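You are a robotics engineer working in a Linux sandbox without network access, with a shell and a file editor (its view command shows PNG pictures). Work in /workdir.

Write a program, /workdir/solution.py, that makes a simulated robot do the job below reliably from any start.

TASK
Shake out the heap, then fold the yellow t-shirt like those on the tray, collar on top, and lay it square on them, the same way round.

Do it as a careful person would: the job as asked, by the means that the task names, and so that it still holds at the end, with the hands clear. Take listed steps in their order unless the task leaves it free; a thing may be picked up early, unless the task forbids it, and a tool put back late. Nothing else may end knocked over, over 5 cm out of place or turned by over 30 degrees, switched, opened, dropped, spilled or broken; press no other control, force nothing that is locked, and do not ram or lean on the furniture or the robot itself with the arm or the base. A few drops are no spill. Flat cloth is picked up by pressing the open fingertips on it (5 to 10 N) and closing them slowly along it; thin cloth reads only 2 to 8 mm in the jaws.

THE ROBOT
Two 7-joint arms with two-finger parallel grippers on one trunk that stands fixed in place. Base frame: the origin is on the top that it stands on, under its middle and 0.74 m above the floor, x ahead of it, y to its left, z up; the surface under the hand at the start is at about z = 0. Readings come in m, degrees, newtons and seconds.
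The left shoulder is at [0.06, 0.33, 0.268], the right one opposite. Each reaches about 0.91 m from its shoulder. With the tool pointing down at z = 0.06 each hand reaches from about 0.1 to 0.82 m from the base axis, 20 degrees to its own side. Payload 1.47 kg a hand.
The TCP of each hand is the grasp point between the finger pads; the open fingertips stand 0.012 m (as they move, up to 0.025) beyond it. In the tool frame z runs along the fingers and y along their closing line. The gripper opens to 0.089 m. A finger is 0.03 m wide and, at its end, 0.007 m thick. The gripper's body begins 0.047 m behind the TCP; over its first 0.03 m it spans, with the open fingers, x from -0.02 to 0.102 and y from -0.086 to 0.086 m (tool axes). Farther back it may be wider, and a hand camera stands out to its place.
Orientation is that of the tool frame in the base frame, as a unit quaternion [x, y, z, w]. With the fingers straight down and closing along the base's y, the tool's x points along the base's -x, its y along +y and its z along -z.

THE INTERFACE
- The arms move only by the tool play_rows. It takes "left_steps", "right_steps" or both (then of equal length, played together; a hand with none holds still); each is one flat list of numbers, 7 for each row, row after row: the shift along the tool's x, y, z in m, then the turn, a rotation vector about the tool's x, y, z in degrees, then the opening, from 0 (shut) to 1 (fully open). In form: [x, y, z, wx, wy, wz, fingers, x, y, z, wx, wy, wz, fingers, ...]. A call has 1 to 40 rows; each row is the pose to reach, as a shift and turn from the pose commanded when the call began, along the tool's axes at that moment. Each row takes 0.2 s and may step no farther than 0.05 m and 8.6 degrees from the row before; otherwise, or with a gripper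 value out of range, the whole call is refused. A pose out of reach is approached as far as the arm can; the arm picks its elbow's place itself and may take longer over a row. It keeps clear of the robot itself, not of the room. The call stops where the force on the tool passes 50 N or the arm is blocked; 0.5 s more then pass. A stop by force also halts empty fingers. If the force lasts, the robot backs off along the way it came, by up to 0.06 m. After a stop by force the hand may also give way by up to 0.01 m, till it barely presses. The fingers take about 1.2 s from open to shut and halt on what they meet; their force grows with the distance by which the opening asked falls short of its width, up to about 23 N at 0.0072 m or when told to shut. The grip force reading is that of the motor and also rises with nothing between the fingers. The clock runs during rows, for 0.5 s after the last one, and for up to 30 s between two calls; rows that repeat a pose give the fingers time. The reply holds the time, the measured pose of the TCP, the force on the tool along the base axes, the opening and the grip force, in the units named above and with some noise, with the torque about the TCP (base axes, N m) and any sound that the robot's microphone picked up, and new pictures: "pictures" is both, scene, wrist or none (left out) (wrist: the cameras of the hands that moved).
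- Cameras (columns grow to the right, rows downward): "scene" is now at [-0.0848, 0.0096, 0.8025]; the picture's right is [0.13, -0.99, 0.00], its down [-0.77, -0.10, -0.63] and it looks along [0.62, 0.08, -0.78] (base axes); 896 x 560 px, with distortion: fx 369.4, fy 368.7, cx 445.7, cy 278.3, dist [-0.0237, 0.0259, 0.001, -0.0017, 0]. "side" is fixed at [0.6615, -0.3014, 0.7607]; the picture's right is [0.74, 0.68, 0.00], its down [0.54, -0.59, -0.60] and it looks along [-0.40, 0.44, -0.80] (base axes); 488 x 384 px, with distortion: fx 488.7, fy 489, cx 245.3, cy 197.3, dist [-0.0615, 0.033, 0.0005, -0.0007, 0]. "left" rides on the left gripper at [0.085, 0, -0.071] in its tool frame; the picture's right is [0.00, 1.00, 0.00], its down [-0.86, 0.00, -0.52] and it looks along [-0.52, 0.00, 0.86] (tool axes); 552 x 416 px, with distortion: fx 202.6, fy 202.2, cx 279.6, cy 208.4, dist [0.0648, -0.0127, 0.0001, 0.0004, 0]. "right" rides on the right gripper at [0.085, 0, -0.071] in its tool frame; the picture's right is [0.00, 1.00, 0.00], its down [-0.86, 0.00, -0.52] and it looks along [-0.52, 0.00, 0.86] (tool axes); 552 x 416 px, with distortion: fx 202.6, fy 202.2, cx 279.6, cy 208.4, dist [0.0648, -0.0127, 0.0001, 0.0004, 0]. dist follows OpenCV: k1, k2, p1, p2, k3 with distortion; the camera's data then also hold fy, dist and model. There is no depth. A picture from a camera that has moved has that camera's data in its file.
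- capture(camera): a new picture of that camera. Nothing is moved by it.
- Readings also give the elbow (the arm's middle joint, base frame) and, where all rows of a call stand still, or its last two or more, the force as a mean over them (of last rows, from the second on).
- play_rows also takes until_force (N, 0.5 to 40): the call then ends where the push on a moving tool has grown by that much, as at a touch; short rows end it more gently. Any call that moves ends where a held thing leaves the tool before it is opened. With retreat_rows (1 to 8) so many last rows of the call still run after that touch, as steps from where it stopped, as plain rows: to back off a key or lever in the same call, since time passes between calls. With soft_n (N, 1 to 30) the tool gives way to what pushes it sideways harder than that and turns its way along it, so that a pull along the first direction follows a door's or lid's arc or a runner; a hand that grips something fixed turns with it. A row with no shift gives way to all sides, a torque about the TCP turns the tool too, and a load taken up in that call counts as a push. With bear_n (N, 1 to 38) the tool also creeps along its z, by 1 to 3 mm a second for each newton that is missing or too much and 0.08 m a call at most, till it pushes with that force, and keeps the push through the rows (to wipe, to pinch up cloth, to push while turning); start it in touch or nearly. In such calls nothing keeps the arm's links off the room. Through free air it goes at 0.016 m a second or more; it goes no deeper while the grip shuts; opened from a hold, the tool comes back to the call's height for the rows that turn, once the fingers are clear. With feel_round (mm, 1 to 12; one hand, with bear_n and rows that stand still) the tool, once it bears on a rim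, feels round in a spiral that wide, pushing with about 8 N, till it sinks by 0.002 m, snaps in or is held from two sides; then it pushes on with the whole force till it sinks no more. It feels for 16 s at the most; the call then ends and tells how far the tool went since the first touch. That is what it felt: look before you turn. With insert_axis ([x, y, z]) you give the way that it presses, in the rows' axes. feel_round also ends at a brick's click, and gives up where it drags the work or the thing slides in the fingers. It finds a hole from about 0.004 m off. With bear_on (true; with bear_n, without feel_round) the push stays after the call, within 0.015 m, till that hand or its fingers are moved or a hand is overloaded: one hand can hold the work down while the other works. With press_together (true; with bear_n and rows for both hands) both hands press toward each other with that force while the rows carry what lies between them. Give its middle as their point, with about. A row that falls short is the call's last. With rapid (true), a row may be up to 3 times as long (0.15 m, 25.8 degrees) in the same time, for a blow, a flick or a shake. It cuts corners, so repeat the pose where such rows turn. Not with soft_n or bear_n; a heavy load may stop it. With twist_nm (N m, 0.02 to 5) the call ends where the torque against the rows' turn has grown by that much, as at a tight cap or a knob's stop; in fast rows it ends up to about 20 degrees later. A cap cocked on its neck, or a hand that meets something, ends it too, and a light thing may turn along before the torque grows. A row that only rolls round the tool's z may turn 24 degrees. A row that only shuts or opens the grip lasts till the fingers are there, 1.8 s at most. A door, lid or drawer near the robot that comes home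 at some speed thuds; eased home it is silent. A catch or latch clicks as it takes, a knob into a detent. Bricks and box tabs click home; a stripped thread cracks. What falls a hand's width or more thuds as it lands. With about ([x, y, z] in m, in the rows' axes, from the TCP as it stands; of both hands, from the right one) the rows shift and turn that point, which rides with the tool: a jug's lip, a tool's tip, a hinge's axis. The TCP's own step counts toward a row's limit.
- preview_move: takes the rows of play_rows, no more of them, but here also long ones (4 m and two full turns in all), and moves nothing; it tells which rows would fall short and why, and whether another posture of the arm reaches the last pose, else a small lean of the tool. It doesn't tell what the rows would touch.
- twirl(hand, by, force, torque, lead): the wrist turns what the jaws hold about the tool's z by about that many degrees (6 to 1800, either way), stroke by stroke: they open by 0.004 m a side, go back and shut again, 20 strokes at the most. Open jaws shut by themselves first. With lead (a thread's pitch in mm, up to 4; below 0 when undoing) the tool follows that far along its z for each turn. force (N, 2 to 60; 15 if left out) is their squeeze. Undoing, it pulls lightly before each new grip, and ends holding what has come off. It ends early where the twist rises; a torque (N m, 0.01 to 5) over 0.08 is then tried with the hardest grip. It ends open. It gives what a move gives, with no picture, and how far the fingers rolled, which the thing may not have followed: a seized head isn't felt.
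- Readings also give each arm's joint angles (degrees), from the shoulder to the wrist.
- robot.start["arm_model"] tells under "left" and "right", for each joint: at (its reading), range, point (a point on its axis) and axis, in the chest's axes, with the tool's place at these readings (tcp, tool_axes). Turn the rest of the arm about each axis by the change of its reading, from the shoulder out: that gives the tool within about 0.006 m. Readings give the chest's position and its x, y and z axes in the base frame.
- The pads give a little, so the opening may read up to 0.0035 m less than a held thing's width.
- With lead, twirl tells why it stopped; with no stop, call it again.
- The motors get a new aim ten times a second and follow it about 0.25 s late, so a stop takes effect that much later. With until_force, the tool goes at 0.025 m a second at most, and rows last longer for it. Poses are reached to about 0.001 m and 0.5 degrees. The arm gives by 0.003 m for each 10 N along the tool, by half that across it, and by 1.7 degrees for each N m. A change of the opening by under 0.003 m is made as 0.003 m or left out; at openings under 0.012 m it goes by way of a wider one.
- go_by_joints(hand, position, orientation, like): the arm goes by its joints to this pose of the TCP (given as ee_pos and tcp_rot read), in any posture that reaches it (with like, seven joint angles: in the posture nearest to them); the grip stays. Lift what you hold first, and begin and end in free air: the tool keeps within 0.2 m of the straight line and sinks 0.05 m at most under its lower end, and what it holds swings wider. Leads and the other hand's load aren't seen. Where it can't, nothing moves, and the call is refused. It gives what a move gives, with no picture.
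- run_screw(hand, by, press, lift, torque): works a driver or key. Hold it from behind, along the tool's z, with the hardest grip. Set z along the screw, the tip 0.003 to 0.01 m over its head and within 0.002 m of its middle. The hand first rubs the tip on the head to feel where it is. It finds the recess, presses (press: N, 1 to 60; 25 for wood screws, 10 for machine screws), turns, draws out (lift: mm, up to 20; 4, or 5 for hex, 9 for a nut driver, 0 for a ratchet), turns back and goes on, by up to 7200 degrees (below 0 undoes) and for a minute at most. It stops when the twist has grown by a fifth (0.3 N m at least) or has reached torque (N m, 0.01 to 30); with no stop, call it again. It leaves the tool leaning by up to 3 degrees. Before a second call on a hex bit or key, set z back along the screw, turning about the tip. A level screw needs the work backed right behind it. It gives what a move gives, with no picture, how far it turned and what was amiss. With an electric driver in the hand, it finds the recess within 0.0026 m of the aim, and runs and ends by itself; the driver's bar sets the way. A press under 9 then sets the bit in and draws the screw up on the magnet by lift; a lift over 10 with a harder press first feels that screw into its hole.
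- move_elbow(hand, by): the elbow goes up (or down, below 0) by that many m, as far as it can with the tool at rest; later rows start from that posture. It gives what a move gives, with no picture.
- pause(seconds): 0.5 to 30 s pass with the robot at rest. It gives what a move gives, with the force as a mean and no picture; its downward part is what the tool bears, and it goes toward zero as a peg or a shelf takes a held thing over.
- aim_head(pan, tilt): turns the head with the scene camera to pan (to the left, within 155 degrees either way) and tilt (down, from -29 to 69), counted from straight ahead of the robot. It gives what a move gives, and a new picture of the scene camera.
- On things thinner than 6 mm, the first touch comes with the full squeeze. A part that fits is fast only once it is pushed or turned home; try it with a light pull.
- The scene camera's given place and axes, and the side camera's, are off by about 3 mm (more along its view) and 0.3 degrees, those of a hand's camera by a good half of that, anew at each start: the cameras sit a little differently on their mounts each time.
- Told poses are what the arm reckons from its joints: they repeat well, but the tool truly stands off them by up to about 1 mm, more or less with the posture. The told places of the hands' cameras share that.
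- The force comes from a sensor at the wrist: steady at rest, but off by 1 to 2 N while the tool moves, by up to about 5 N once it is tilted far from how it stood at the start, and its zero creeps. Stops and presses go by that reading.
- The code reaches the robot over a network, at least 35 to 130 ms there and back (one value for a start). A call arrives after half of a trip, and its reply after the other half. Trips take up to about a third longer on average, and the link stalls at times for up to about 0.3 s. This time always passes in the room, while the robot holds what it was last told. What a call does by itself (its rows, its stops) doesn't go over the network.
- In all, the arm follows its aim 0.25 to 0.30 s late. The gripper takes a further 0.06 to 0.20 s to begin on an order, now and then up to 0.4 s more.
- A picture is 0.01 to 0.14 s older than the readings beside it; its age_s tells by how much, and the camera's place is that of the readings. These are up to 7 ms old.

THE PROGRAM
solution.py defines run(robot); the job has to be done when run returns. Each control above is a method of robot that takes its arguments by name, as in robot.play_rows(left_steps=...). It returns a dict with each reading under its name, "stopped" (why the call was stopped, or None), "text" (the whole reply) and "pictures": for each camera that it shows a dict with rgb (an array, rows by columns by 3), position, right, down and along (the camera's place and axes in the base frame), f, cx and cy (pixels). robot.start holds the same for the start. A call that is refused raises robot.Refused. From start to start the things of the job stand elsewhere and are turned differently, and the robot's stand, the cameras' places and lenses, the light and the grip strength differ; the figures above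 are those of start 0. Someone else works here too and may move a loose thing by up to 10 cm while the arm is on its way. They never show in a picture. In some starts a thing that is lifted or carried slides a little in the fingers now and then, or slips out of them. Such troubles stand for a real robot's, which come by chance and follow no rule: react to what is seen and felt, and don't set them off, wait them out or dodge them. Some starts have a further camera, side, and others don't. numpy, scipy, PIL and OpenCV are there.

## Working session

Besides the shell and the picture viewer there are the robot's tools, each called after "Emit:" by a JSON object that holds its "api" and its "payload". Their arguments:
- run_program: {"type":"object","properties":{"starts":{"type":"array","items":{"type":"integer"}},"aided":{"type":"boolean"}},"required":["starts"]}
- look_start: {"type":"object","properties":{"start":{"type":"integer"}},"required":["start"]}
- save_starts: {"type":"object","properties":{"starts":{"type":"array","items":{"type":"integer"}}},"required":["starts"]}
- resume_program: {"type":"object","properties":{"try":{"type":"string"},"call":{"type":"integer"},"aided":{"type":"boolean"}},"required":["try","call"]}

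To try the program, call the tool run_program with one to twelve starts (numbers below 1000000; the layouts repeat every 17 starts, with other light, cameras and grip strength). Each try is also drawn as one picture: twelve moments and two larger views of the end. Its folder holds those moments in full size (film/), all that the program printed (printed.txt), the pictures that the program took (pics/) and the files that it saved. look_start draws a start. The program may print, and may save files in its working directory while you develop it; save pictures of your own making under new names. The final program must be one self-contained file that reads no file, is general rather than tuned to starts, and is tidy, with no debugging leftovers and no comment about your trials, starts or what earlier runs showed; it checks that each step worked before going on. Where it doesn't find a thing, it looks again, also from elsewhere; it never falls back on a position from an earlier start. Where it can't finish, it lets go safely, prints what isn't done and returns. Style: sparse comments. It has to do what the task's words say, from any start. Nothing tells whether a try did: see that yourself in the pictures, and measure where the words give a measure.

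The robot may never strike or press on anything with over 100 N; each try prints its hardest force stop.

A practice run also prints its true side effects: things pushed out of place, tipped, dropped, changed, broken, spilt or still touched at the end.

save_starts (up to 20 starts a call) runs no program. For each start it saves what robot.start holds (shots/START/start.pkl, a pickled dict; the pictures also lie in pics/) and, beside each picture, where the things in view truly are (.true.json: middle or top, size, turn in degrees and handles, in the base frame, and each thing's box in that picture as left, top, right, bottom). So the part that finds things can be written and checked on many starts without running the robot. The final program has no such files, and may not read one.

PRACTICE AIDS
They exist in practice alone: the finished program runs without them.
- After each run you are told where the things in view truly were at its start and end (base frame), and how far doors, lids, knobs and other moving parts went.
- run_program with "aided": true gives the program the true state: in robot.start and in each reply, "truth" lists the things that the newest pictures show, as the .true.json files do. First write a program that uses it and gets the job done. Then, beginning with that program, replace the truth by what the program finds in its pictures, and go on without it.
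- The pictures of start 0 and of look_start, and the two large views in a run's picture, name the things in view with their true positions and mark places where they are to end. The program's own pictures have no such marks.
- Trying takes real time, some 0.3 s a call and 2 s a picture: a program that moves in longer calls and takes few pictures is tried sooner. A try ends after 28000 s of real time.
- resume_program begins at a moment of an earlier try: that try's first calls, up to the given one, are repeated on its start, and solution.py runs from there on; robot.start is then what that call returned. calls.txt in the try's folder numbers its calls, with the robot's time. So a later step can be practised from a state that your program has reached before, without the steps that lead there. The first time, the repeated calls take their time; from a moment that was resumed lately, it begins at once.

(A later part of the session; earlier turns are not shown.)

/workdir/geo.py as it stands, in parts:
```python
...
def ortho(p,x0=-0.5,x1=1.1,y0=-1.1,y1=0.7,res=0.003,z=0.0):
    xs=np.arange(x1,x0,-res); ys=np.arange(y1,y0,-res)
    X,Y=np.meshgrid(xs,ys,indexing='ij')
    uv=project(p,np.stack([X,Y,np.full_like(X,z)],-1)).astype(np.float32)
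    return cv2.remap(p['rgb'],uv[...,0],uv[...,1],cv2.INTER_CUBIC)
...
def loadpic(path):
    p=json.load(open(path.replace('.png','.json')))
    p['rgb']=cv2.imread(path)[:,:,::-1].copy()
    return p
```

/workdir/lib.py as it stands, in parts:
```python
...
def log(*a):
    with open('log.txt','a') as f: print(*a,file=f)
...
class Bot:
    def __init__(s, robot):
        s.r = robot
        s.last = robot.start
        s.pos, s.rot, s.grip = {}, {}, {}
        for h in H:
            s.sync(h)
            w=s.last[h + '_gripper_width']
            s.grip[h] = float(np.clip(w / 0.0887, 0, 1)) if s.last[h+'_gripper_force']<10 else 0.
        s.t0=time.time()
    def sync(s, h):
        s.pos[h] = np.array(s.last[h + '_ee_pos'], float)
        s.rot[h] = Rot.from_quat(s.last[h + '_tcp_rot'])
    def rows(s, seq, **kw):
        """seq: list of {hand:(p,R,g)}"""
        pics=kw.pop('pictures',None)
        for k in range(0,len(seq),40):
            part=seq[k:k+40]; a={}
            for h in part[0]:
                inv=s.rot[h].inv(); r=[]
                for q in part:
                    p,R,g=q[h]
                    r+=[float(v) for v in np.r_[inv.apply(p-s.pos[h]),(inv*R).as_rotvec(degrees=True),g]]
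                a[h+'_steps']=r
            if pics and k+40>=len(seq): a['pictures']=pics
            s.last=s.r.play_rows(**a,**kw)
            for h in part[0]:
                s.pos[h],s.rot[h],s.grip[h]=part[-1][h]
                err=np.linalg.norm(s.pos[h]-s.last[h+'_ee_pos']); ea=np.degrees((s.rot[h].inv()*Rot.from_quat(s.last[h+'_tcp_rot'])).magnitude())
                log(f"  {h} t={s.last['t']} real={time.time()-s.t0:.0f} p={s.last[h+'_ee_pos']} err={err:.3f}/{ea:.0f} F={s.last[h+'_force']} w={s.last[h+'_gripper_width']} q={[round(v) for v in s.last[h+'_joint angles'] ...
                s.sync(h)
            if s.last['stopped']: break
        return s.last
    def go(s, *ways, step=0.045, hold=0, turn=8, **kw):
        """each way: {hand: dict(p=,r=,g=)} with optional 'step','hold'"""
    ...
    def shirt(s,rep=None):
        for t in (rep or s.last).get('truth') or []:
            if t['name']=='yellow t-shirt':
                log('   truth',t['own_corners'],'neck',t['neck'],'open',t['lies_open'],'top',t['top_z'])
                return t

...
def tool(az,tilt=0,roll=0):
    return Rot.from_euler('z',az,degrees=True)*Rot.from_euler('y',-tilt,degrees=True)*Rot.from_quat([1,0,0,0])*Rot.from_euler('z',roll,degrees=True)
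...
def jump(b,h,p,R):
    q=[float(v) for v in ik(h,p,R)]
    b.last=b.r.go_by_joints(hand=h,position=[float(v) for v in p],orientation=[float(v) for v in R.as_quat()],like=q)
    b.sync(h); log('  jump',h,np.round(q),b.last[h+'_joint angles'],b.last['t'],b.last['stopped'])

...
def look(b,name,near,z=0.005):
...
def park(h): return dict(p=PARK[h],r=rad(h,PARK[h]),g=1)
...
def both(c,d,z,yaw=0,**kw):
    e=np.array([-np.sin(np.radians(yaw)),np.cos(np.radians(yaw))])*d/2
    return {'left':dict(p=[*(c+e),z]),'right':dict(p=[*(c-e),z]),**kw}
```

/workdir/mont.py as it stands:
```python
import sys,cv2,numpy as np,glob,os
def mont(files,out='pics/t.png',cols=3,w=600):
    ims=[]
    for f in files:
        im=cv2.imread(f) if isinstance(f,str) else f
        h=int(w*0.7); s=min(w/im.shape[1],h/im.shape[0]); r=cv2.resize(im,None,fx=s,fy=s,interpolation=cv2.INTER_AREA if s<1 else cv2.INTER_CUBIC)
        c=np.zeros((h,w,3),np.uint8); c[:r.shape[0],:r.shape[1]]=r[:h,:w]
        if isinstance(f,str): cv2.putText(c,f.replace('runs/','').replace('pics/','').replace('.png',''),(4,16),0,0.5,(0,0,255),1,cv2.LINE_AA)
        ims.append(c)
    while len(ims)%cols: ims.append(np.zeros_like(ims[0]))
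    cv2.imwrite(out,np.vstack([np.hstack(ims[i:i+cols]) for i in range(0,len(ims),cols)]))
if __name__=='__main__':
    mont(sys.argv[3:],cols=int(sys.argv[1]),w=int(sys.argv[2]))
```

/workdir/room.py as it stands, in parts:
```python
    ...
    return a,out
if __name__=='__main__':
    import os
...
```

```bash
cd /workdir; R=runs/$(ls -t runs | head -1); echo $R; cat $R/log.txt; python3 mont.py 3 500 $(ls $R/pics/*scene.png | tail -3 | head -2) $R/o1.png $(ls $R/pics/*side.png) $R/pics/*right.png
```

```text
runs/011_start103
  left t=113.5 real=6 p=[0.5454, 0.1096, 0.0294] err=0.002/0 F=[0.2, -0.1, 0.5] w=0.0307 q=[18, 29, 7, 114, -6, 38, -61] 
  right t=113.5 real=6 p=[0.4892, -0.1375, 0.0295] err=0.001/0 F=[-0.7, 0.5, 1.0] w=0.0312 q=[23, 20, 2, 128, -2, 32, -64] 
  left t=120.3 real=49 p=[0.5465, 0.1086, 0.027] err=0.003/1 F=[-0.3, -0.4, 6.3] w=0.0041 q=[17, 29, 7, 113, -6, 38, -61] 
  right t=120.3 real=49 p=[0.4897, -0.1377, 0.0284] err=0.001/1 F=[-1.2, 0.5, 6.3] w=0.0043 q=[22, 20, 2, 129, -1, 31, -65] 
  left t=123.5 real=67 p=[0.4001, 0.13, 0.5552] err=0.005/0 F=[-0.1, -0.4, -1.4] w=0.0031 q=[18, -13, 14, 78, -5, 102, -60] 
  right t=123.5 real=67 p=[0.3988, -0.126, 0.5558] err=0.006/0 F=[-0.2, 0.9, -0.6] w=0.0029 q=[24, -12, 10, 77, -6, 102, -58] 
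  left t=126.4 real=79 p=[0.4, 0.1737, 0.5594] err=0.026/0 F=[-0.4, -2.5, -0.5] w=0.0031 q=[16, -17, 9, 81, -4, 102, -66] stopped in row 2 (right hand): the force on the tool changed by as much as was asked; the commanded pose now lies on the row's line, as far along as the tool got
  right t=126.4 real=79 p=[0.3996, -0.1728, 0.5599] err=0.027/0 F=[-0.5, 3.3, -0.6] w=0.0029 q=[22, -16, 6, 81, -6, 102, -64] stopped in row 2 (right hand): the force on the tool changed by as much as was asked; the commanded pose now lies on the row's line, as far along as the tool got
d 0.34150059163008656
  left t=129.2 real=95 p=[0.4002, 0.171, 0.5597] err=0.000/0 F=[-0.1, -2.0, -0.2] w=0.0031 q=[17, -17, 9, 81, -4, 102, -65] 
  right t=129.2 real=95 p=[0.3995, -0.1713, 0.5594] err=0.001/0 F=[-0.4, 2.6, -0.5] w=0.0029 q=[22, -17, 6, 82, -5, 102, -64] 
   truth [[0.407, 0.164, 0.535], [0.406, -0.18, 0.535], [0.406, -0.228, 0.214], [0.418, 0.147, 0.159]] neck [0.39, -0.017, 0.085] open 0.12 top 0.548
  left t=131.3 real=104 p=[0.2493, 0.1705, 0.5198] err=0.001/0 F=[-0.1, -2.1, -0.3] w=0.0031 q=[20, -39, 12, 101, 3, 108, -58] 
  right t=131.3 real=104 p=[0.25, -0.1714, 0.5197] err=0.001/0 F=[-0.2, 2.8, -0.1] w=0.0029 q=[25, -38, 10, 101, 1, 108, -56] 
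  left t=133.2 real=119 p=[0.26, 0.1728, 0.1003] err=0.002/0 F=[0.0, -2.4, 0.2] w=0.0031 q=[31, -33, 9, 169, 7, 43, -57] 
  right t=133.2 real=119 p=[0.2612, -0.172, 0.1006] err=0.002/0 F=[-0.5, 2.7, -0.1] w=0.0029 q=[34, -32, 5, 169, 4, 43, -55] 
   truth [[0.26, 0.166, 0.074], [0.261, -0.181, 0.075], [0.52, -0.233, 0.003], [0.456, 0.129, 0.006]] neck [0.347, -0.033, 0.002] open 0.54 top 0.088
  left t=134.5 real=126 p=[0.1706, 0.1708, 0.0305] err=0.001/0 F=[0.4, -1.8, 1.3] w=0.0031 q=[42, -20, 6, 174, 22, 38, -61] 
  right t=134.5 real=126 p=[0.1704, -0.1699, 0.0312] err=0.002/0 F=[0.4, 1.4, 2.4] w=0.0029 q=[45, -21, 3, 175, 19, 38, -59] 
  left t=136.1 real=136 p=[0.1699, 0.1705, 0.0305] err=0.001/0 F=[-0.3, -0.5, 2.6] w=0.0449 q=[42, -21, 6, 175, 22, 38, -61] 
  right t=136.1 real=136 p=[0.1698, -0.1716, 0.0308] err=0.002/1 F=[-1.5, -0.3, 2.1] w=0.0444 q=[45, -21, 2, 175, 19, 38, -59] 
  left t=139.9 real=147 p=[0.2507, 0.2794, 0.3504] err=0.001/0 F=[-0.2, -0.2, 0.3] w=0.0888 q=[3, -55, 6, 138, 5, 97, -7] 
  right t=139.9 real=147 p=[0.2992, -0.3595, 0.3489] err=0.001/0 F=[-0.7, 0.8, -0.1] w=0.0883 q=[-4, -46, -2, 134, -1, 92, 2] 
   truth [[0.147, 0.141, 0.021], [0.167, -0.171, 0.01], [0.496, -0.243, 0.012], [0.433, 0.136, 0.006]] neck [0.333, -0.034, 0.002] open 0.67 top 0.049
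```

View /workdir/pics/t.png

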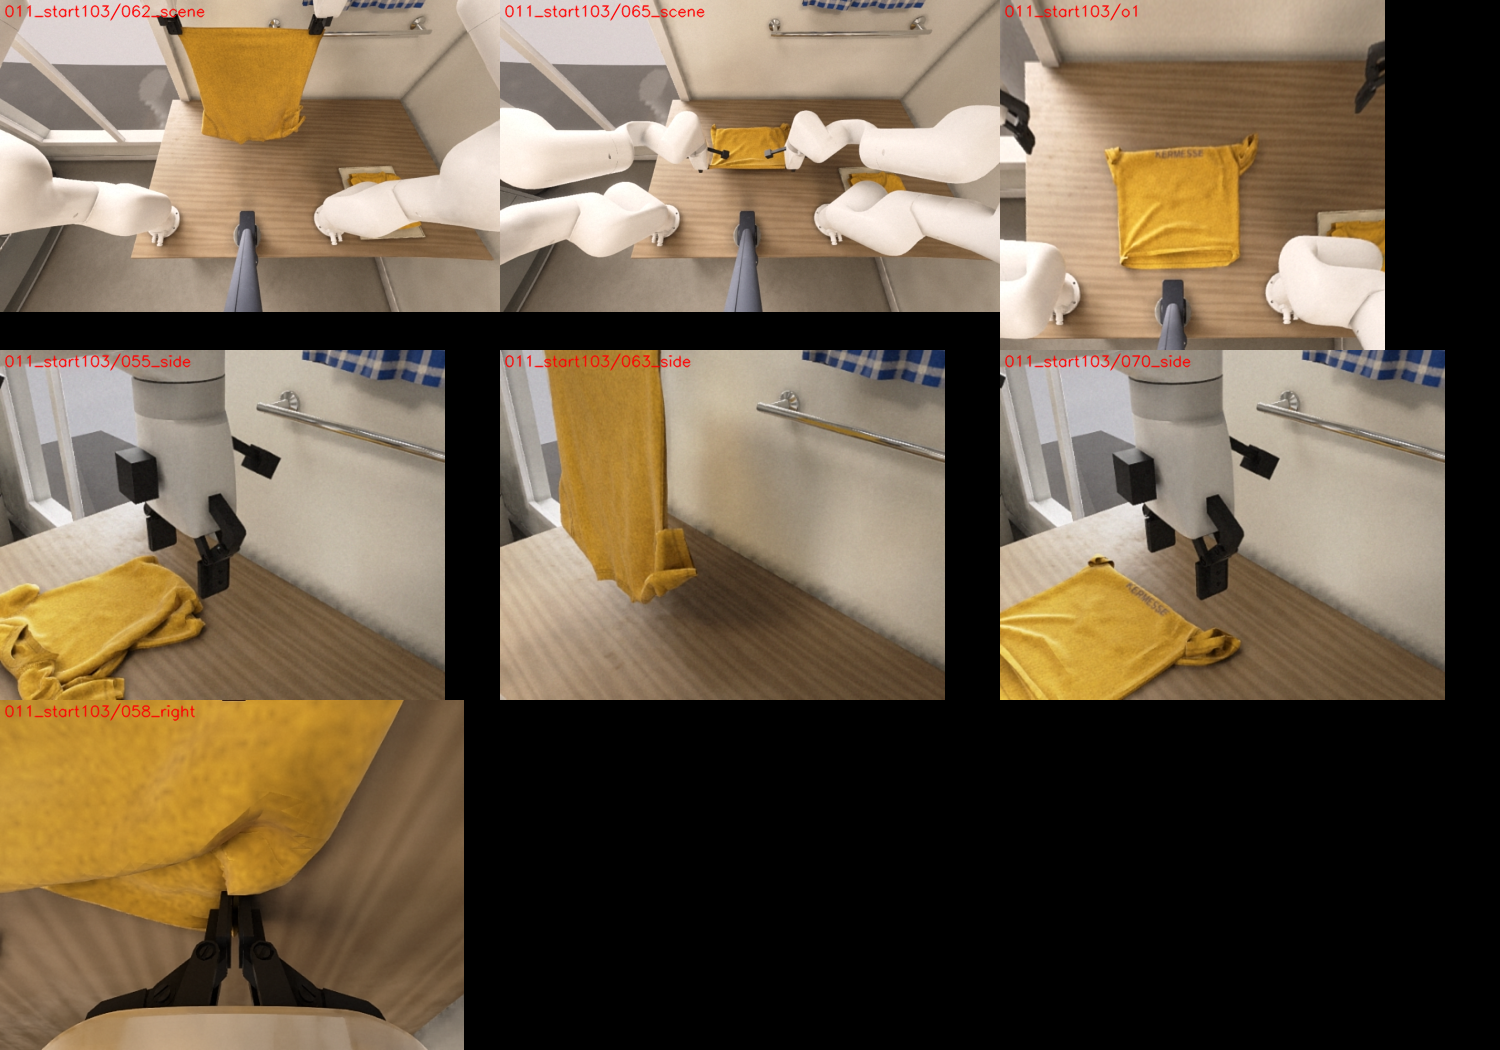

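```bash
cd /workdir; tail -14 runs/011_start103/calls.txt; cat >> lib.py <<'EOF'
def tl(R0,c,d,z,tilt,**kw):
    w=both(np.array(c,float),d,z,**kw)
    for h in H: w[h]['r']=Rot.from_euler('y',-tilt,degrees=True)*R0[h]
    return w
RIN={'left':tool(-90),'right':tool(90)}
def gap(b): return np.linalg.norm(b.pos['left']-b.pos['right'])
def letgo(b,hands=H,g=0.4):
    b.go({h:dict(g=g) for h in hands})
    b.go({h:dict(p=b.pos[h]+[0,0,0.1]) for h in hands},{h:park(h) for h in hands})
EOF
cat > solution.py <<'EOF'
import sys; sys.path.insert(0,'/workdir')
from lib import *
def run(robot):
    b=Bot(robot); R0=RIN; d=gap(b)
    b.go(tl(R0,[0.64,0],d,0.55,45),hold=4); b.shirt()
    b.go(tl(R0,[0.62,0],d,0.48,40),tl(R0,[0.53,0],d,0.45,30),tl(R0,[0.36,0],d,0.27,10),tl(R0,[0.22,0],d,0.1,-10),tl(R0,[0.15,0],d,0.035,-25),step=0.035)
    letgo(b)
    P=look(b,'o1',np.array([0.4,0])); t=b.shirt()
    robot.capture(camera='side')
EOF
```

```text
38 109.7 s capture
39 113.5 s play_rows
40 120.3 s play_rows
41 123.5 s play_rows
42 126.4 s play_rows
43 129.2 s play_rows
44 129.3 s capture
45 131.3 s play_rows
46 133.2 s play_rows
47 134.5 s play_rows
48 136.1 s play_rows
49 139.9 s play_rows
50 140.0 s capture
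51 140.1 s capture
```

Emit:
{"api": "resume_program", "payload": {"try": "011_start103", "call": 44, "aided": true}}

```text
start 103: the program ran to its end; ended at 143 s after 6 calls; force stops 0; side effects: none; picture: runs/012_start103/film.png
truly, at the start (base frame, m): yellow t-shirt middle [0.571, -0.273, 0.038], its own corners (two of the hem, then the upper outer ends) [[0.651, -0.302, 0.002], [0.561, -0.299, 0.002], [0.576, -0.172, 0.001], [0.611, -0.359, 0.001]], the middle of its top edge [0.497, -0.195, 0.001], 17% lying open; tea towel middle [0.684, -0.399, 0.635], its own corners [[0.69, -0.611, 0.483], [0.699, -0.195, 0.475], [0.674, -0.193, 0.481], [0.667, -0.595, 0.47]], 6% lying open
truly, at the end (base frame, m): yellow t-shirt middle [0.359, -0.021, 0.005], its own corners (two of the hem, then the upper outer ends) [[0.111, 0.133, 0.017], [0.136, -0.175, 0.007], [0.425, -0.234, 0.001], [0.485, 0.205, 0.015]], the middle of its top edge [0.574, -0.016, 0.002], 92% lying open; folded yellow t-shirt middle [0.137, -0.548, 0.039], turned -87.0 degrees; folded yellow t-shirt middle [0.147, -0.541, 0.018], turned -89.0 degrees; cream parts tray middle [0.142, -0.545, 0.006], turned -88.0 degrees
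```

```bash
cd /workdir; R=runs/$(ls -t runs | head -1); echo $R; cat $R/log.txt; tail -1 $R/calls.txt; cat > show.py <<'EOF'
import sys,glob
from geo import *
def top(f,x0=0.05,x1=0.7,y0=-0.35,y1=0.35,res=0.00125,z=0.005):
    o=ortho(loadpic(f),x0,x1,y0,y1,res,z)[:,:,::-1].copy()
    for x in np.arange(np.ceil(x0*10),x1*10)/10:
        r=int((x1-x)/res); cv2.putText(o,f'{x:.1f}',(0,r+4),0,0.4,(0,0,0),1)
        for y in np.arange(np.ceil(y0*10),y1*10)/10:
            c=int((y1-y)/res); cv2.circle(o,(c,r),1,(255,0,0),-1); cv2.putText(o,f'{y:.1f}',(c-12,10),0,0.4,(0,0,0),1)
    return o
if __name__=='__main__':
    ims=[top(f) if 'scene' in f else cv2.imread(f) for f in sys.argv[1:]]
    h=520; ims=[cv2.resize(i,(int(i.shape[1]*h/i.shape[0]),h)) for i in ims]
    cv2.imwrite('pics/t.png',np.hstack(ims))
EOF
python3 show.py $(ls $R/pics/*scene.png | tail -1) $(ls $R/pics/*side.png | tail -1)
```

```text
runs/012_start103
  left t=131.9 real=9 p=[0.64, 0.1715, 0.5509] err=0.001/0 F=[-0.1, -2.0, -0.4] w=0.0031 q=[13, -1, 7, 85, -17, 54, -66] 
  right t=131.9 real=9 p=[0.6402, -0.1706, 0.5494] err=0.001/0 F=[-0.2, 3.3, 0.2] w=0.0029 q=[18, -1, 2, 85, -17, 54, -66] 
   truth [[0.659, 0.165, 0.533], [0.658, -0.179, 0.532], [0.66, -0.223, 0.21], [0.646, 0.151, 0.155]] neck [0.623, -0.016, 0.082] open 0.15 top 0.543
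  left t=137.3 real=33 p=[0.1518, 0.1726, 0.0338] err=0.003/1 F=[0.1, -2.1, 0.3] w=0.0031 q=[38, -17, 7, 171, 26, 47, -68] 
  right t=137.3 real=33 p=[0.1518, -0.172, 0.0343] err=0.002/1 F=[-0.7, 2.1, 1.5] w=0.0029 q=[41, -17, 3, 172, 25, 46, -67] 
  left t=138.9 real=41 p=[0.1518, 0.1726, 0.0338] err=0.000/0 F=[-0.1, 0.0, 0.3] w=0.0353 q=[38, -17, 7, 171, 26, 47, -68] 
  right t=138.9 real=41 p=[0.1517, -0.172, 0.0345] err=0.000/1 F=[-1.2, 0.1, 2.7] w=0.036 q=[41, -16, 3, 171, 25, 47, -66] 
  left t=142.7 real=50 p=[0.251, 0.2793, 0.3498] err=0.001/1 F=[-0.1, -0.2, 0.0] w=0.0888 q=[1, -55, 7, 138, 6, 98, -9] 
  right t=142.7 real=50 p=[0.2989, -0.3614, 0.3494] err=0.002/1 F=[-0.5, 0.9, 0.1] w=0.0888 q=[-6, -46, -1, 134, 0, 92, 0] 
   truth [[0.111, 0.133, 0.017], [0.136, -0.175, 0.007], [0.425, -0.234, 0.001], [0.485, 0.205, 0.015]] neck [0.574, -0.016, 0.002] open 0.92 top 0.029
   truth [[0.111, 0.133, 0.017], [0.136, -0.175, 0.007], [0.425, -0.234, 0.001], [0.485, 0.205, 0.015]] neck [0.574, -0.016, 0.002] open 0.92 top 0.029
50 142.8 s capture
```

View /workdir/pics/t.png

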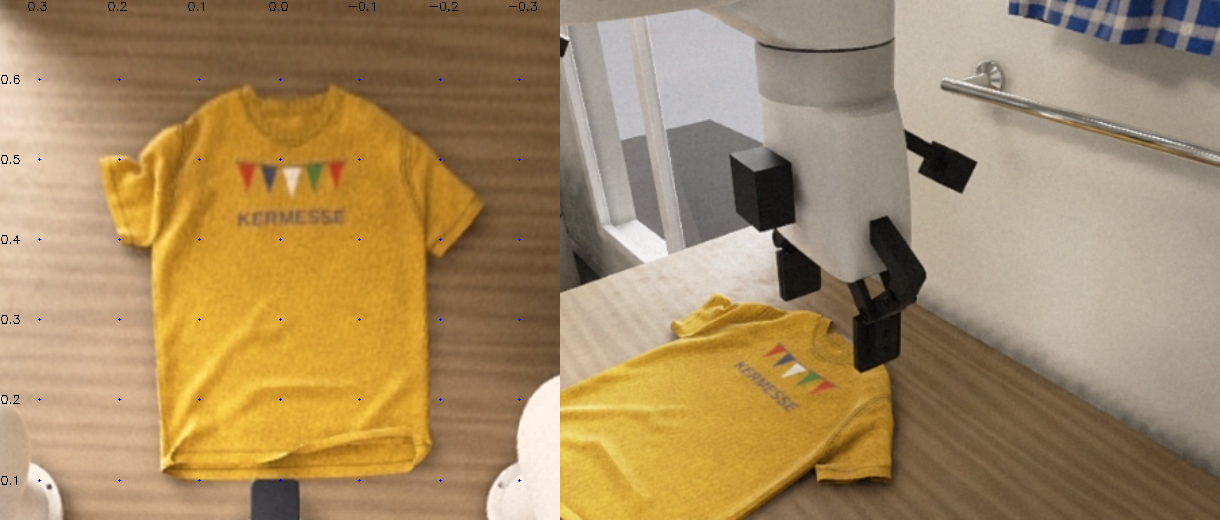

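```bash
cd /workdir; cat > solution.py <<'EOF'
import sys; sys.path.insert(0,'/workdir')
from lib import *
def pair(c,d,z,yaw,tilt=0,**kw):
    w=both(np.array(c,float),d,z,yaw,**kw)
    for h in H: w[h]['r']=Rot.from_euler('z',yaw,degrees=True)*Rot.from_euler('y',-tilt,degrees=True)*RIN[h]
    return w
def run(robot):
    b=Bot(robot)
    c=[0.342,0.09]; d=0.415
    w=pair(c,d,0.13,90)
    for h in H: w[h]['g']=0.4
    b.go(w,pair(c,d,0.031,90))
    b.go({**{h:{} for h in H},'n':3},{**{h:dict(g=0) for h in H},'n':2,'ramp':True},bear_n=7)
    b.go(pair([0.38,0.04],d,0.2,80),pair([0.4,0],d,0.42,45),pair([0.4,0],d,0.42,0))
    b.go(pair([0.4,0],d+0.1,0.42,0),until_force=2)
    d=gap(b)-0.004; log('d',d)
    b.go(pair([0.42,0],d,0.40,0),hold=3,pictures='scene'); b.shirt(); robot.capture(camera='side')
    b.go(pair([0.41,0],d,0.35,0),pair([0.34,0],d,0.285,0),pair([0.26,0],d,0.22,0),step=0.03,pictures='scene'); robot.capture(camera='side')
    b.go(pair([0.33,0],d,0.2,0),pair([0.41,0],d,0.13,0,10),pair([0.46,0],d,0.06,0,25),pair([0.475,0],d,0.035,0,30),step=0.03); robot.capture(camera='side')
    letgo(b,g=0.3)
    P=look(b,'o1',np.array([0.4,0])); t=b.shirt()
    robot.capture(camera='side')
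EOF
```

```text
(no output)
```

Emit:
{"api": "resume_program", "payload": {"try": "012_start103", "call": 50, "aided": true}}

```text
start 103: the program ran to its end; ended at 161 s after 14 calls; force stops 0; side effects: none; picture: runs/013_start103/film.png
truly, at the start (base frame, m): yellow t-shirt middle [0.571, -0.273, 0.038], its own corners (two of the hem, then the upper outer ends) [[0.651, -0.302, 0.002], [0.561, -0.299, 0.002], [0.576, -0.172, 0.001], [0.611, -0.359, 0.001]], the middle of its top edge [0.497, -0.195, 0.001], 17% lying open; tea towel middle [0.684, -0.399, 0.635], its own corners [[0.69, -0.611, 0.483], [0.699, -0.195, 0.475], [0.674, -0.193, 0.481], [0.667, -0.595, 0.47]], 6% lying open
truly, at the end (base frame, m): yellow t-shirt middle [0.359, -0.021, 0.005], its own corners (two of the hem, then the upper outer ends) [[0.111, 0.133, 0.017], [0.136, -0.175, 0.007], [0.425, -0.234, 0.001], [0.485, 0.205, 0.015]], the middle of its top edge [0.574, -0.016, 0.002], 92% lying open; folded yellow t-shirt middle [0.137, -0.548, 0.039], turned -87.0 degrees; folded yellow t-shirt middle [0.147, -0.541, 0.018], turned -89.0 degrees; cream parts tray middle [0.142, -0.545, 0.006], turned -88.0 degrees
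```

```bash
cd /workdir; R=runs/$(ls -t runs | head -1); echo $R; cut -c1-200 $R/log.txt; tail -1 $R/calls.txt; python3 show.py $(ls $R/pics/*scene.png | tail -1); cp pics/t.png pics/a.png;  python3 mont.py 3 500 $(ls $R/pics/*scene.png | tail -3| head -1) $(ls $R/pics/*side.png | tail -4) pics/a.png
```

```text
runs/013_start103
  left t=148.1 real=7 p=[0.1391, 0.0999, 0.1392] err=0.109/1 F=[-0.3, -0.1, -0.1] w=0.0355 q=[14, -68, 55, 163, 51, 79, 27] 
  right t=148.1 real=7 p=[0.5347, 0.0599, 0.1426] err=0.117/11 F=[-0.5, 0.7, 0.0] w=0.0355 q=[87, 68, -84, 82, 67, 88, 175] 
  left t=150.5 real=10 p=[0.1392, 0.0995, 0.1266] err=0.013/0 F=[-0.1, -0.3, 0.3] w=0.0 q=[14, -67, 57, 164, 53, 76, 27] 
  right t=150.5 real=10 p=[0.5354, 0.0593, 0.1298] err=0.013/0 F=[-0.8, 0.8, 0.3] w=0.0 q=[87, 69, -83, 83, 68, 86, 175] 
  left t=151.1 real=11 p=[0.1393, 0.0995, 0.1269] err=0.407/89 F=[-0.2, -0.2, 0.2] w=0.0 q=[14, -67, 57, 164, 53, 77, 27] stopped in row 1 (left hand): the arm was blocked (arm near the other arm); th
  right t=151.1 real=11 p=[0.5353, 0.0592, 0.1296] err=0.417/101 F=[-0.7, 0.7, 0.2] w=0.0 q=[87, 69, -83, 83, 68, 86, 175] stopped in row 1 (left hand): the arm was blocked (arm near the other arm); t
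  left t=151.8 real=13 p=[0.1393, 0.0995, 0.1268] err=0.423/89 F=[-0.1, -0.2, 0.2] w=0.0 q=[14, -67, 57, 164, 53, 76, 27] stopped in row 1 (left hand): the arm was blocked (arm near the other arm); th
  right t=151.8 real=13 p=[0.5353, 0.0593, 0.1296] err=0.451/101 F=[-0.4, 0.6, -0.1] w=0.0 q=[87, 69, -83, 83, 68, 86, 175] stopped in row 1 (left hand): the arm was blocked (arm near the other arm); 
d 0.394045072824674
  left t=152.4 real=15 p=[0.1393, 0.0994, 0.1268] err=0.404/89 F=[0.0, -0.2, 0.1] w=0.0 q=[14, -67, 57, 164, 53, 76, 27] stopped in row 1 (left hand): the arm was blocked (arm near the other arm); the
  right t=152.4 real=15 p=[0.5353, 0.0592, 0.1296] err=0.390/101 F=[-0.3, 0.5, -0.1] w=0.0 q=[87, 69, -83, 83, 68, 86, 175] stopped in row 1 (left hand): the arm was blocked (arm near the other arm); 
   truth [[0.111, 0.133, 0.017], [0.136, -0.175, 0.007], [0.425, -0.234, 0.001], [0.485, 0.205, 0.015]] neck [0.574, -0.016, 0.002] open 0.92 top 0.029
  left t=153.1 real=19 p=[0.1393, 0.0995, 0.1268] err=0.181/89 F=[-0.1, -0.2, 0.2] w=0.0 q=[14, -67, 57, 164, 53, 76, 27] stopped in row 1 (left hand): the arm was blocked (arm near the other arm); th
  right t=153.1 real=19 p=[0.5353, 0.0592, 0.1296] err=0.387/101 F=[-0.4, 0.6, -0.1] w=0.0 q=[87, 69, -83, 83, 68, 86, 175] stopped in row 1 (left hand): the arm was blocked (arm near the other arm); 
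  left t=153.8 real=21 p=[0.1393, 0.0995, 0.1268] err=0.361/93 F=[-0.1, -0.1, 0.1] w=0.0 q=[14, -67, 57, 164, 53, 76, 27] stopped in row 1 (left hand): the arm was blocked (arm near the other arm); th
  right t=153.8 real=21 p=[0.5353, 0.0592, 0.1296] err=0.280/104 F=[-0.4, 0.5, 0.0] w=0.0 q=[87, 69, -83, 83, 68, 86, 175] stopped in row 1 (left hand): the arm was blocked (arm near the other arm); t
  left t=155.2 real=23 p=[0.1393, 0.0995, 0.1268] err=0.000/0 F=[0.1, -0.2, 0.2] w=0.0269 q=[14, -67, 57, 164, 53, 76, 27] 
  right t=155.2 real=23 p=[0.5353, 0.0593, 0.1295] err=0.000/0 F=[-0.4, 0.5, 0.1] w=0.0269 q=[87, 69, -83, 83, 68, 86, 175] 
  left t=160.8 real=29 p=[0.2495, 0.2803, 0.3504] err=0.001/0 F=[-0.2, -0.2, 0.0] w=0.0888 q=[5, -56, 5, 138, 4, 97, -6] 
  right t=160.8 real=29 p=[0.3003, -0.3611, 0.3502] err=0.001/0 F=[-0.4, 0.7, 0.2] w=0.0888 q=[137, 50, -160, 134, 15, 95, -21] 
   truth [[0.111, 0.133, 0.017], [0.136, -0.175, 0.007], [0.425, -0.234, 0.001], [0.485, 0.205, 0.015]] neck [0.574, -0.016, 0.002] open 0.92 top 0.029
   truth [[0.111, 0.133, 0.017], [0.136, -0.175, 0.007], [0.425, -0.234, 0.001], [0.485, 0.205, 0.015]] neck [0.574, -0.016, 0.002] open 0.92 top 0.029
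64 161.0 s capture
```

View /workdir/pics/t.png

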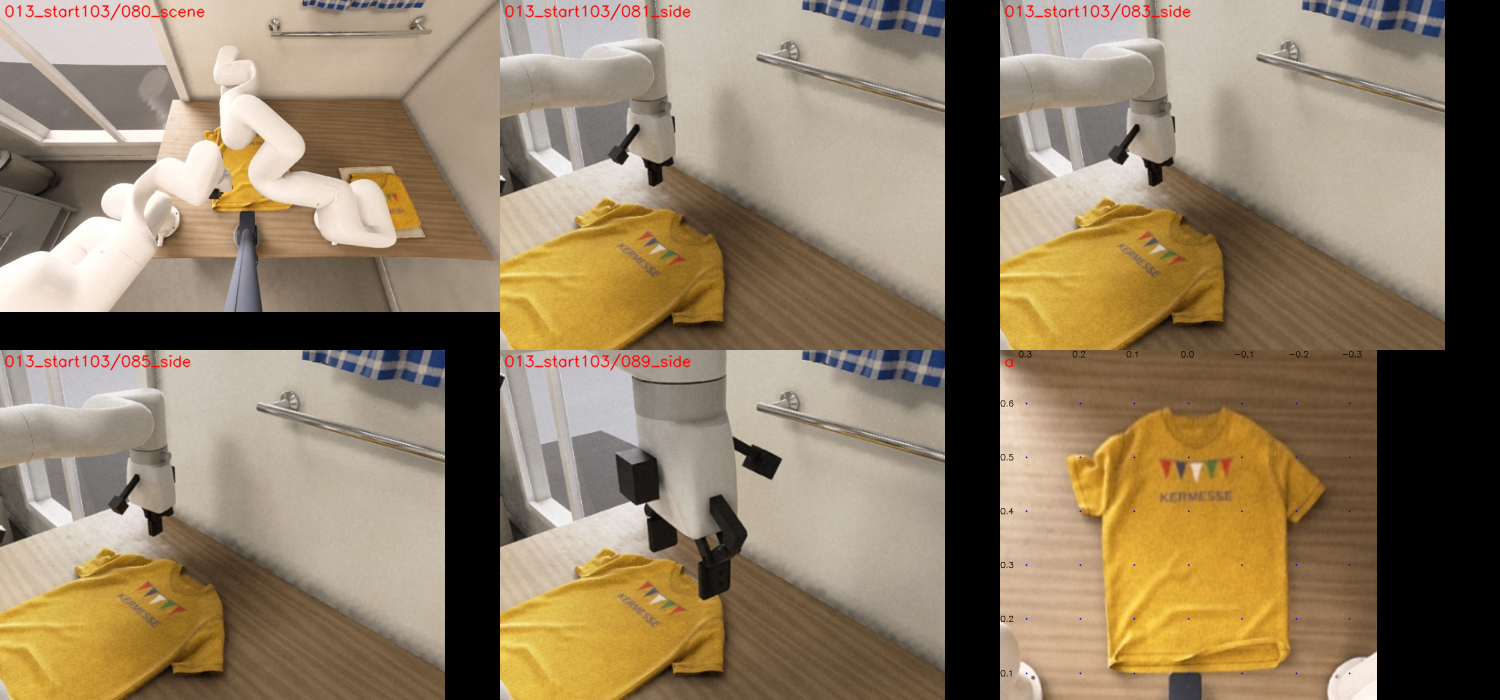

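```bash
cd /workdir; python3 - <<'EOF'
s=open('lib.py').read()
s=s.replace("""                s.sync(h)
            if s.last['stopped']: break""","""                s.sync(h)
                if err>0.04 and 'until_force' not in kw: raise SystemExit('short')
            if s.last['stopped']: break""").replace("{s.last['stopped'] or ''}","{(s.last['stopped'] or '')[:70]}")
s+='''
def pair(c,d,z,yaw,tilt=0,R0=RIN,**kw):
    w=both(np.array(c,float),d,z,yaw,**kw)
    for h in H: w[h]['r']=Rot.from_euler('z',yaw,degrees=True)*Rot.from_euler('y',-tilt,degrees=True)*R0[h]
    return w
def squeeze(b,hands=H,n=7): b.go({**{h:{} for h in hands},'n':3},{**{h:dict(g=0) for h in hands},'n':2,'ramp':True},bear_n=n)
'''
open('lib.py','w').write(s)
s=open('solution.py').read()
i=s.index('def pair'); j=s.index('def run')
s=s[:i]+"RIN['right']=tool(-90)\n"+s[j:]
open('solution.py','w').write(s)
EOF
```

```text
(no output)
```

Emit:
{"api": "resume_program", "payload": {"try": "012_start103", "call": 50, "aided": true}}

```text
start 103: the program ran to its end; ended at 173 s after 14 calls; force stops 0; side effects: none; picture: runs/014_start103/film.png
truly, at the start (base frame, m): yellow t-shirt middle [0.571, -0.273, 0.038], its own corners (two of the hem, then the upper outer ends) [[0.651, -0.302, 0.002], [0.561, -0.299, 0.002], [0.576, -0.172, 0.001], [0.611, -0.359, 0.001]], the middle of its top edge [0.497, -0.195, 0.001], 17% lying open; tea towel middle [0.684, -0.399, 0.635], its own corners [[0.69, -0.611, 0.483], [0.699, -0.195, 0.475], [0.674, -0.193, 0.481], [0.667, -0.595, 0.47]], 6% lying open
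truly, at the end (base frame, m): yellow t-shirt middle [0.406, -0.014, 0.008], its own corners (two of the hem, then the upper outer ends) [[0.5, 0.237, 0.002], [0.362, 0.23, 0.002], [0.395, -0.117, 0.001], [0.398, -0.126, 0.017]], the middle of its top edge [0.396, -0.227, 0.002], 54% lying open; folded yellow t-shirt middle [0.137, -0.548, 0.039], turned -87.0 degrees; folded yellow t-shirt middle [0.147, -0.541, 0.018], turned -89.0 degrees; cream parts tray middle [0.142, -0.545, 0.006], turned -88.0 degrees
```

```bash
cd /workdir; R=runs/$(ls -t runs | head -1); echo $R; cut -c1-200 $R/log.txt; tail -1 $R/calls.txt; python3 show.py $(ls $R/pics/*scene.png | tail -1); cp pics/t.png pics/a.png;  python3 mont.py 3 500 $(ls $R/pics/*scene.png | tail -3| head -1) $(ls $R/pics/*side.png | tail -4) pics/a.png
```

```text
runs/014_start103
  left t=147.5 real=9 p=[0.1337, 0.0915, 0.0306] err=0.002/0 F=[-0.2, -0.3, 0.2] w=0.0355 q=[36, -20, 47, 172, 34, 26, 50] 
  right t=147.5 real=9 p=[0.5518, 0.0884, 0.0283] err=0.004/0 F=[-0.4, 0.5, 0.5] w=0.0355 q=[24, 51, 24, 79, -23, 55, 53] 
  left t=154.3 real=50 p=[0.1348, 0.0895, 0.0272] err=0.004/0 F=[0.6, -0.3, 6.9] w=0.0053 q=[36, -18, 48, 172, 33, 24, 51] 
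  right t=154.3 real=50 p=[0.5541, 0.0887, 0.0272] err=0.003/0 F=[-0.3, -0.9, 6.8] w=0.0029 q=[24, 51, 24, 79, -23, 55, 53] 
  left t=158.3 real=75 p=[0.4022, 0.2081, 0.4161] err=0.005/0 F=[-0.2, -0.3, -0.3] w=0.0036 q=[42, -21, -17, 105, -6, 95, -64] 
  right t=158.3 real=75 p=[0.3988, -0.2089, 0.4142] err=0.006/0 F=[-0.4, 0.9, 0.3] w=0.0024 q=[-2, -21, 16, 106, 6, 94, 103] 
  left t=159.7 real=81 p=[0.4013, 0.2199, 0.4168] err=0.038/0 F=[-0.1, -1.7, -0.1] w=0.0036 q=[42, -22, -18, 106, -6, 95, -65] stopped in row 1 (right hand): the force on the tool changed by as muc
  right t=159.7 real=81 p=[0.3995, -0.2204, 0.4158] err=0.037/0 F=[-0.4, 1.9, -0.2] w=0.0024 q=[-2, -22, 15, 106, 6, 95, 102] stopped in row 1 (right hand): the force on the tool changed by as muc
d 0.4363048148726062
  left t=161.1 real=88 p=[0.4201, 0.2179, 0.4001] err=0.000/0 F=[-0.3, -1.3, -0.2] w=0.0036 q=[42, -19, -19, 107, -6, 92, -67] 
  right t=161.1 real=88 p=[0.4198, -0.2184, 0.4001] err=0.000/0 F=[-0.8, 1.4, -0.2] w=0.0024 q=[-3, -19, 16, 107, 5, 92, 103] 
   truth [[0.449, 0.237, 0.351], [0.397, 0.225, 0.109], [0.405, -0.125, 0.01], [0.45, -0.129, 0.26]] neck [0.424, -0.231, 0.273] open 0.13 top 0.39
  left t=163.8 real=105 p=[0.2608, 0.2177, 0.219] err=0.001/0 F=[-0.2, -1.3, -0.2] w=0.0036 q=[40, -52, -9, 158, -8, 74, -53] 
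  right t=163.8 real=105 p=[0.2612, -0.2175, 0.2194] err=0.001/0 F=[-0.5, 2.1, 0.2] w=0.0024 q=[6, -54, 18, 158, 15, 75, 103] 
  left t=167.7 real=130 p=[0.4749, 0.219, 0.0348] err=0.001/0 F=[-0.3, -1.9, 0.0] w=0.0036 q=[20, 13, -11, 140, -126, 3, 45] 
  right t=167.7 real=130 p=[0.4756, -0.2181, 0.0357] err=0.001/0 F=[-0.5, 2.6, 0.4] w=0.0024 q=[-79, -43, 112, 145, 112, 19, 28] 
  left t=169.0 real=139 p=[0.4745, 0.2191, 0.0358] err=0.001/0 F=[-0.2, -0.4, 0.2] w=0.0264 q=[20, 13, -12, 140, -125, 3, 44] 
  right t=169.0 real=139 p=[0.4754, -0.2188, 0.0356] err=0.001/0 F=[-0.1, 0.9, -0.1] w=0.0264 q=[-79, -43, 112, 145, 112, 19, 28] 
  left t=172.7 real=145 p=[0.2477, 0.2773, 0.3488] err=0.004/0 F=[-0.2, -0.2, 0.0] w=0.0888 q=[27, -56, -5, 138, -5, 97, 8] 
  right t=172.7 real=145 p=[0.2991, -0.3603, 0.3496] err=0.001/0 F=[-0.6, 0.7, 0.1] w=0.0888 q=[-32, -48, 14, 134, 11, 93, -14] 
   truth [[0.5, 0.237, 0.002], [0.362, 0.23, 0.002], [0.395, -0.117, 0.001], [0.398, -0.126, 0.017]] neck [0.396, -0.227, 0.002] open 0.54 top 0.026
   truth [[0.5, 0.237, 0.002], [0.362, 0.23, 0.002], [0.395, -0.117, 0.001], [0.398, -0.126, 0.017]] neck [0.396, -0.227, 0.002] open 0.54 top 0.026
64 172.8 s capture
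```

View /workdir/pics/t.png

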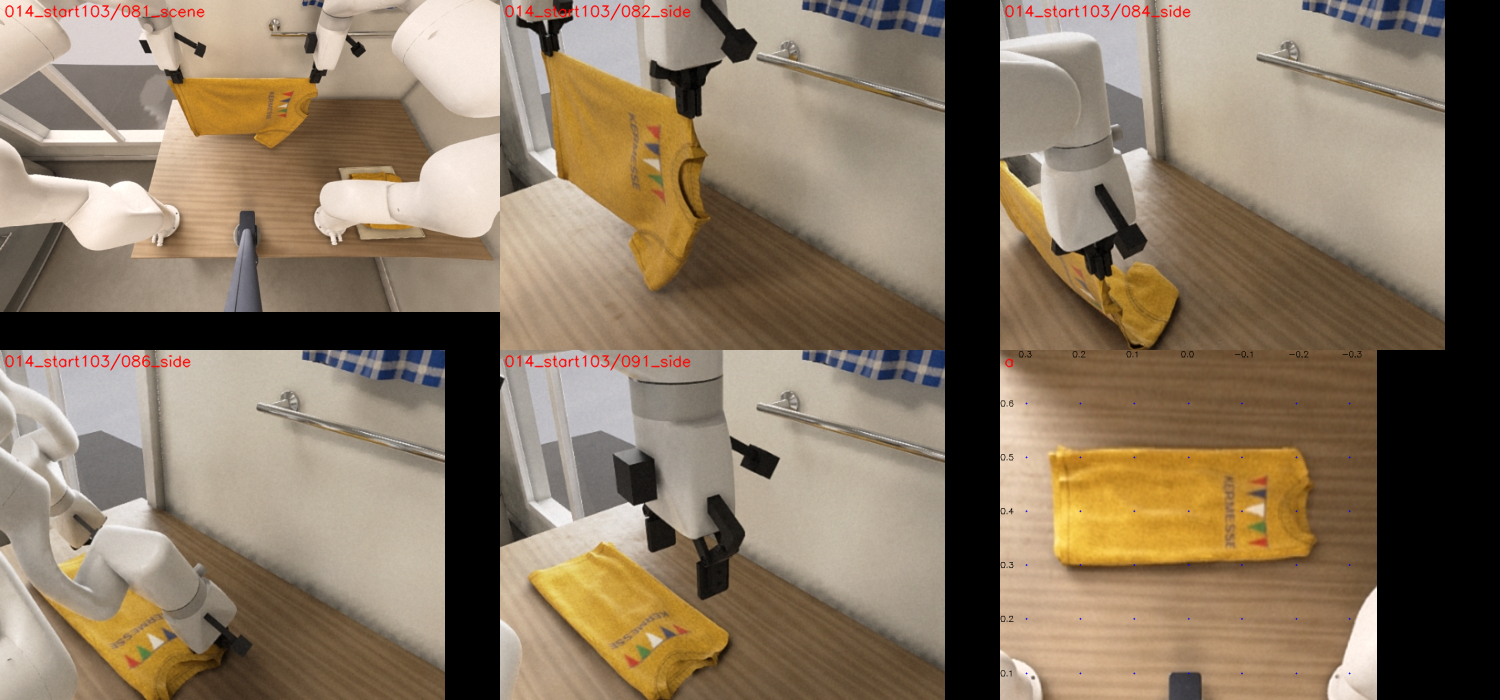

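```bash
cd /workdir; cat > solution.py <<'EOF'
import sys; sys.path.insert(0,'/workdir')
from lib import *
def run(robot):
    b=Bot(robot); h='right'
    p=np.array([0.407,0.005])
    jump(b,h,[*p,0.15],tool(175))
    b.go({h:dict(p=[*p,0.034],r=tool(180),g=0.6)})
    squeeze(b,[h])
    b.go({h:dict(p=[*p,0.2])}); robot.capture(camera='side')
    b.go({h:dict(p=[*p,0.36])},hold=2,pictures='scene'); robot.capture(camera='side')
    b.go({h:dict(p=[0.42,-0.2,0.36],r=tool(90))},{h:dict(p=[0.4,-0.4,0.36],r=tool(0))},{h:dict(p=[0.29,-0.54,0.34],r=tool(-87))},hold=4)
    robot.aim_head(pan=-50,tilt=60)
    e=np.array([np.cos(np.radians(3)),np.sin(np.radians(3))]); c=np.array([0.14,-0.545])
    W=[(0.15,0.305),(0.09,0.285),(0.0,0.21),(-0.07,0.13),(-0.105,0.085)]
    b.go(*[{h:dict(p=[*(c+s*e),z])} for s,z in W],step=0.025,pictures='both')
    b.go({h:dict(g=0.4)})
    b.go({h:dict(p=b.pos[h]+[0,0,0.2])},{h:dict(p=[0.22,-0.55,0.33],r=tool(0))},pictures='both')
    b.go({h:dict(p=[0.4,-0.2,0.33],r=tool(0))},pictures='both'); b.shirt()
EOF
```

```text
(no output)
```

Emit:
{"api": "resume_program", "payload": {"try": "014_start103", "call": 64, "aided": true}}

```text
start 103: the program ran to its end; ended at 207 s after 13 calls; force stops 0; side effects: none; picture: runs/015_start103/film.png
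truly, at the start (base frame, m): yellow t-shirt middle [0.571, -0.273, 0.038], its own corners (two of the hem, then the upper outer ends) [[0.651, -0.302, 0.002], [0.561, -0.299, 0.002], [0.576, -0.172, 0.001], [0.611, -0.359, 0.001]], the middle of its top edge [0.497, -0.195, 0.001], 17% lying open; tea towel middle [0.684, -0.399, 0.635], its own corners [[0.69, -0.611, 0.483], [0.699, -0.195, 0.475], [0.674, -0.193, 0.481], [0.667, -0.595, 0.47]], 6% lying open
truly, at the end (base frame, m): yellow t-shirt middle [0.165, -0.543, 0.066], its own corners (two of the hem, then the upper outer ends) [[0.223, -0.479, 0.052], [0.241, -0.614, 0.051], [0.259, -0.556, 0.029], [0.236, -0.445, 0.052]], the middle of its top edge [0.246, -0.571, 0.069], 27% lying open
```

```bash
cd /workdir; R=runs/$(ls -t runs | head -1); echo $R; cut -c1-200 $R/log.txt; tail -1 $R/calls.txt;  python3 mont.py 3 520 $(ls $R/pics/*side.png | tail -2) $(ls $R/pics/*scene.png | tail -4| head -1) $(ls $R/pics/*scene.png | tail -1)  $(ls $R/pics/*right.png | tail -3|head -2)
```

```text
runs/015_start103
  jump right [  44.    8.    0.  121.    0.   51. -131.] [41.7, 7.8, 2.5, 121.1, -0.6, 51.4, -130.5] 175.9 None
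  right t=177.1 real=4 p=[0.408, 0.0059, 0.0344] err=0.001/0 F=[0.1, 0.8, 0.6] w=0.0528 q=[40, 21, 4, 126, -2, 33, -135] 
  right t=180.7 real=25 p=[0.4091, 0.0064, 0.0275] err=0.007/0 F=[-1.7, -0.1, 7.2] w=0.0036 q=[40, 22, 4, 126, -2, 32, -135] 
  right t=182.2 real=34 p=[0.4058, 0.0042, 0.1958] err=0.004/0 F=[-0.5, 0.7, -0.3] w=0.0036 q=[38, 4, 6, 118, 0, 58, -136] 
  right t=184.1 real=47 p=[0.4066, 0.005, 0.3601] err=0.000/0 F=[-0.4, 0.6, -0.4] w=0.0036 q=[37, 1, 7, 94, 0, 85, -136] 
  right t=192.6 real=90 p=[0.2915, -0.5401, 0.3411] err=0.002/0 F=[-0.3, 0.6, -0.7] w=0.0036 q=[-28, -33, -10, 128, -6, 85, 51] 
  right t=198.4 real=127 p=[0.0348, -0.5499, 0.0858] err=0.001/0 F=[0.4, 1.0, 1.0] w=0.0036 q=[-58, -52, -50, 173, -46, 57, 22] 
  right t=199.8 real=135 p=[0.0347, -0.5498, 0.0858] err=0.000/0 F=[-0.8, 0.9, 0.1] w=0.0355 q=[-58, -52, -50, 173, -46, 57, 22] 
  right t=203.6 real=146 p=[0.2209, -0.5497, 0.329] err=0.001/0 F=[-0.5, 0.7, 0.0] w=0.0355 q=[-11, -48, -27, 134, -20, 91, -30] 
  right t=206.8 real=149 p=[0.4011, -0.2019, 0.331] err=0.002/0 F=[-0.8, 0.7, -0.1] w=0.0355 q=[2, -23, 15, 122, 6, 80, 15] 
   truth [[0.223, -0.479, 0.052], [0.241, -0.614, 0.051], [0.259, -0.556, 0.029], [0.236, -0.445, 0.052]] neck [0.246, -0.571, 0.069] open 0.27 top 0.106
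77 206.8 s play_rows
```

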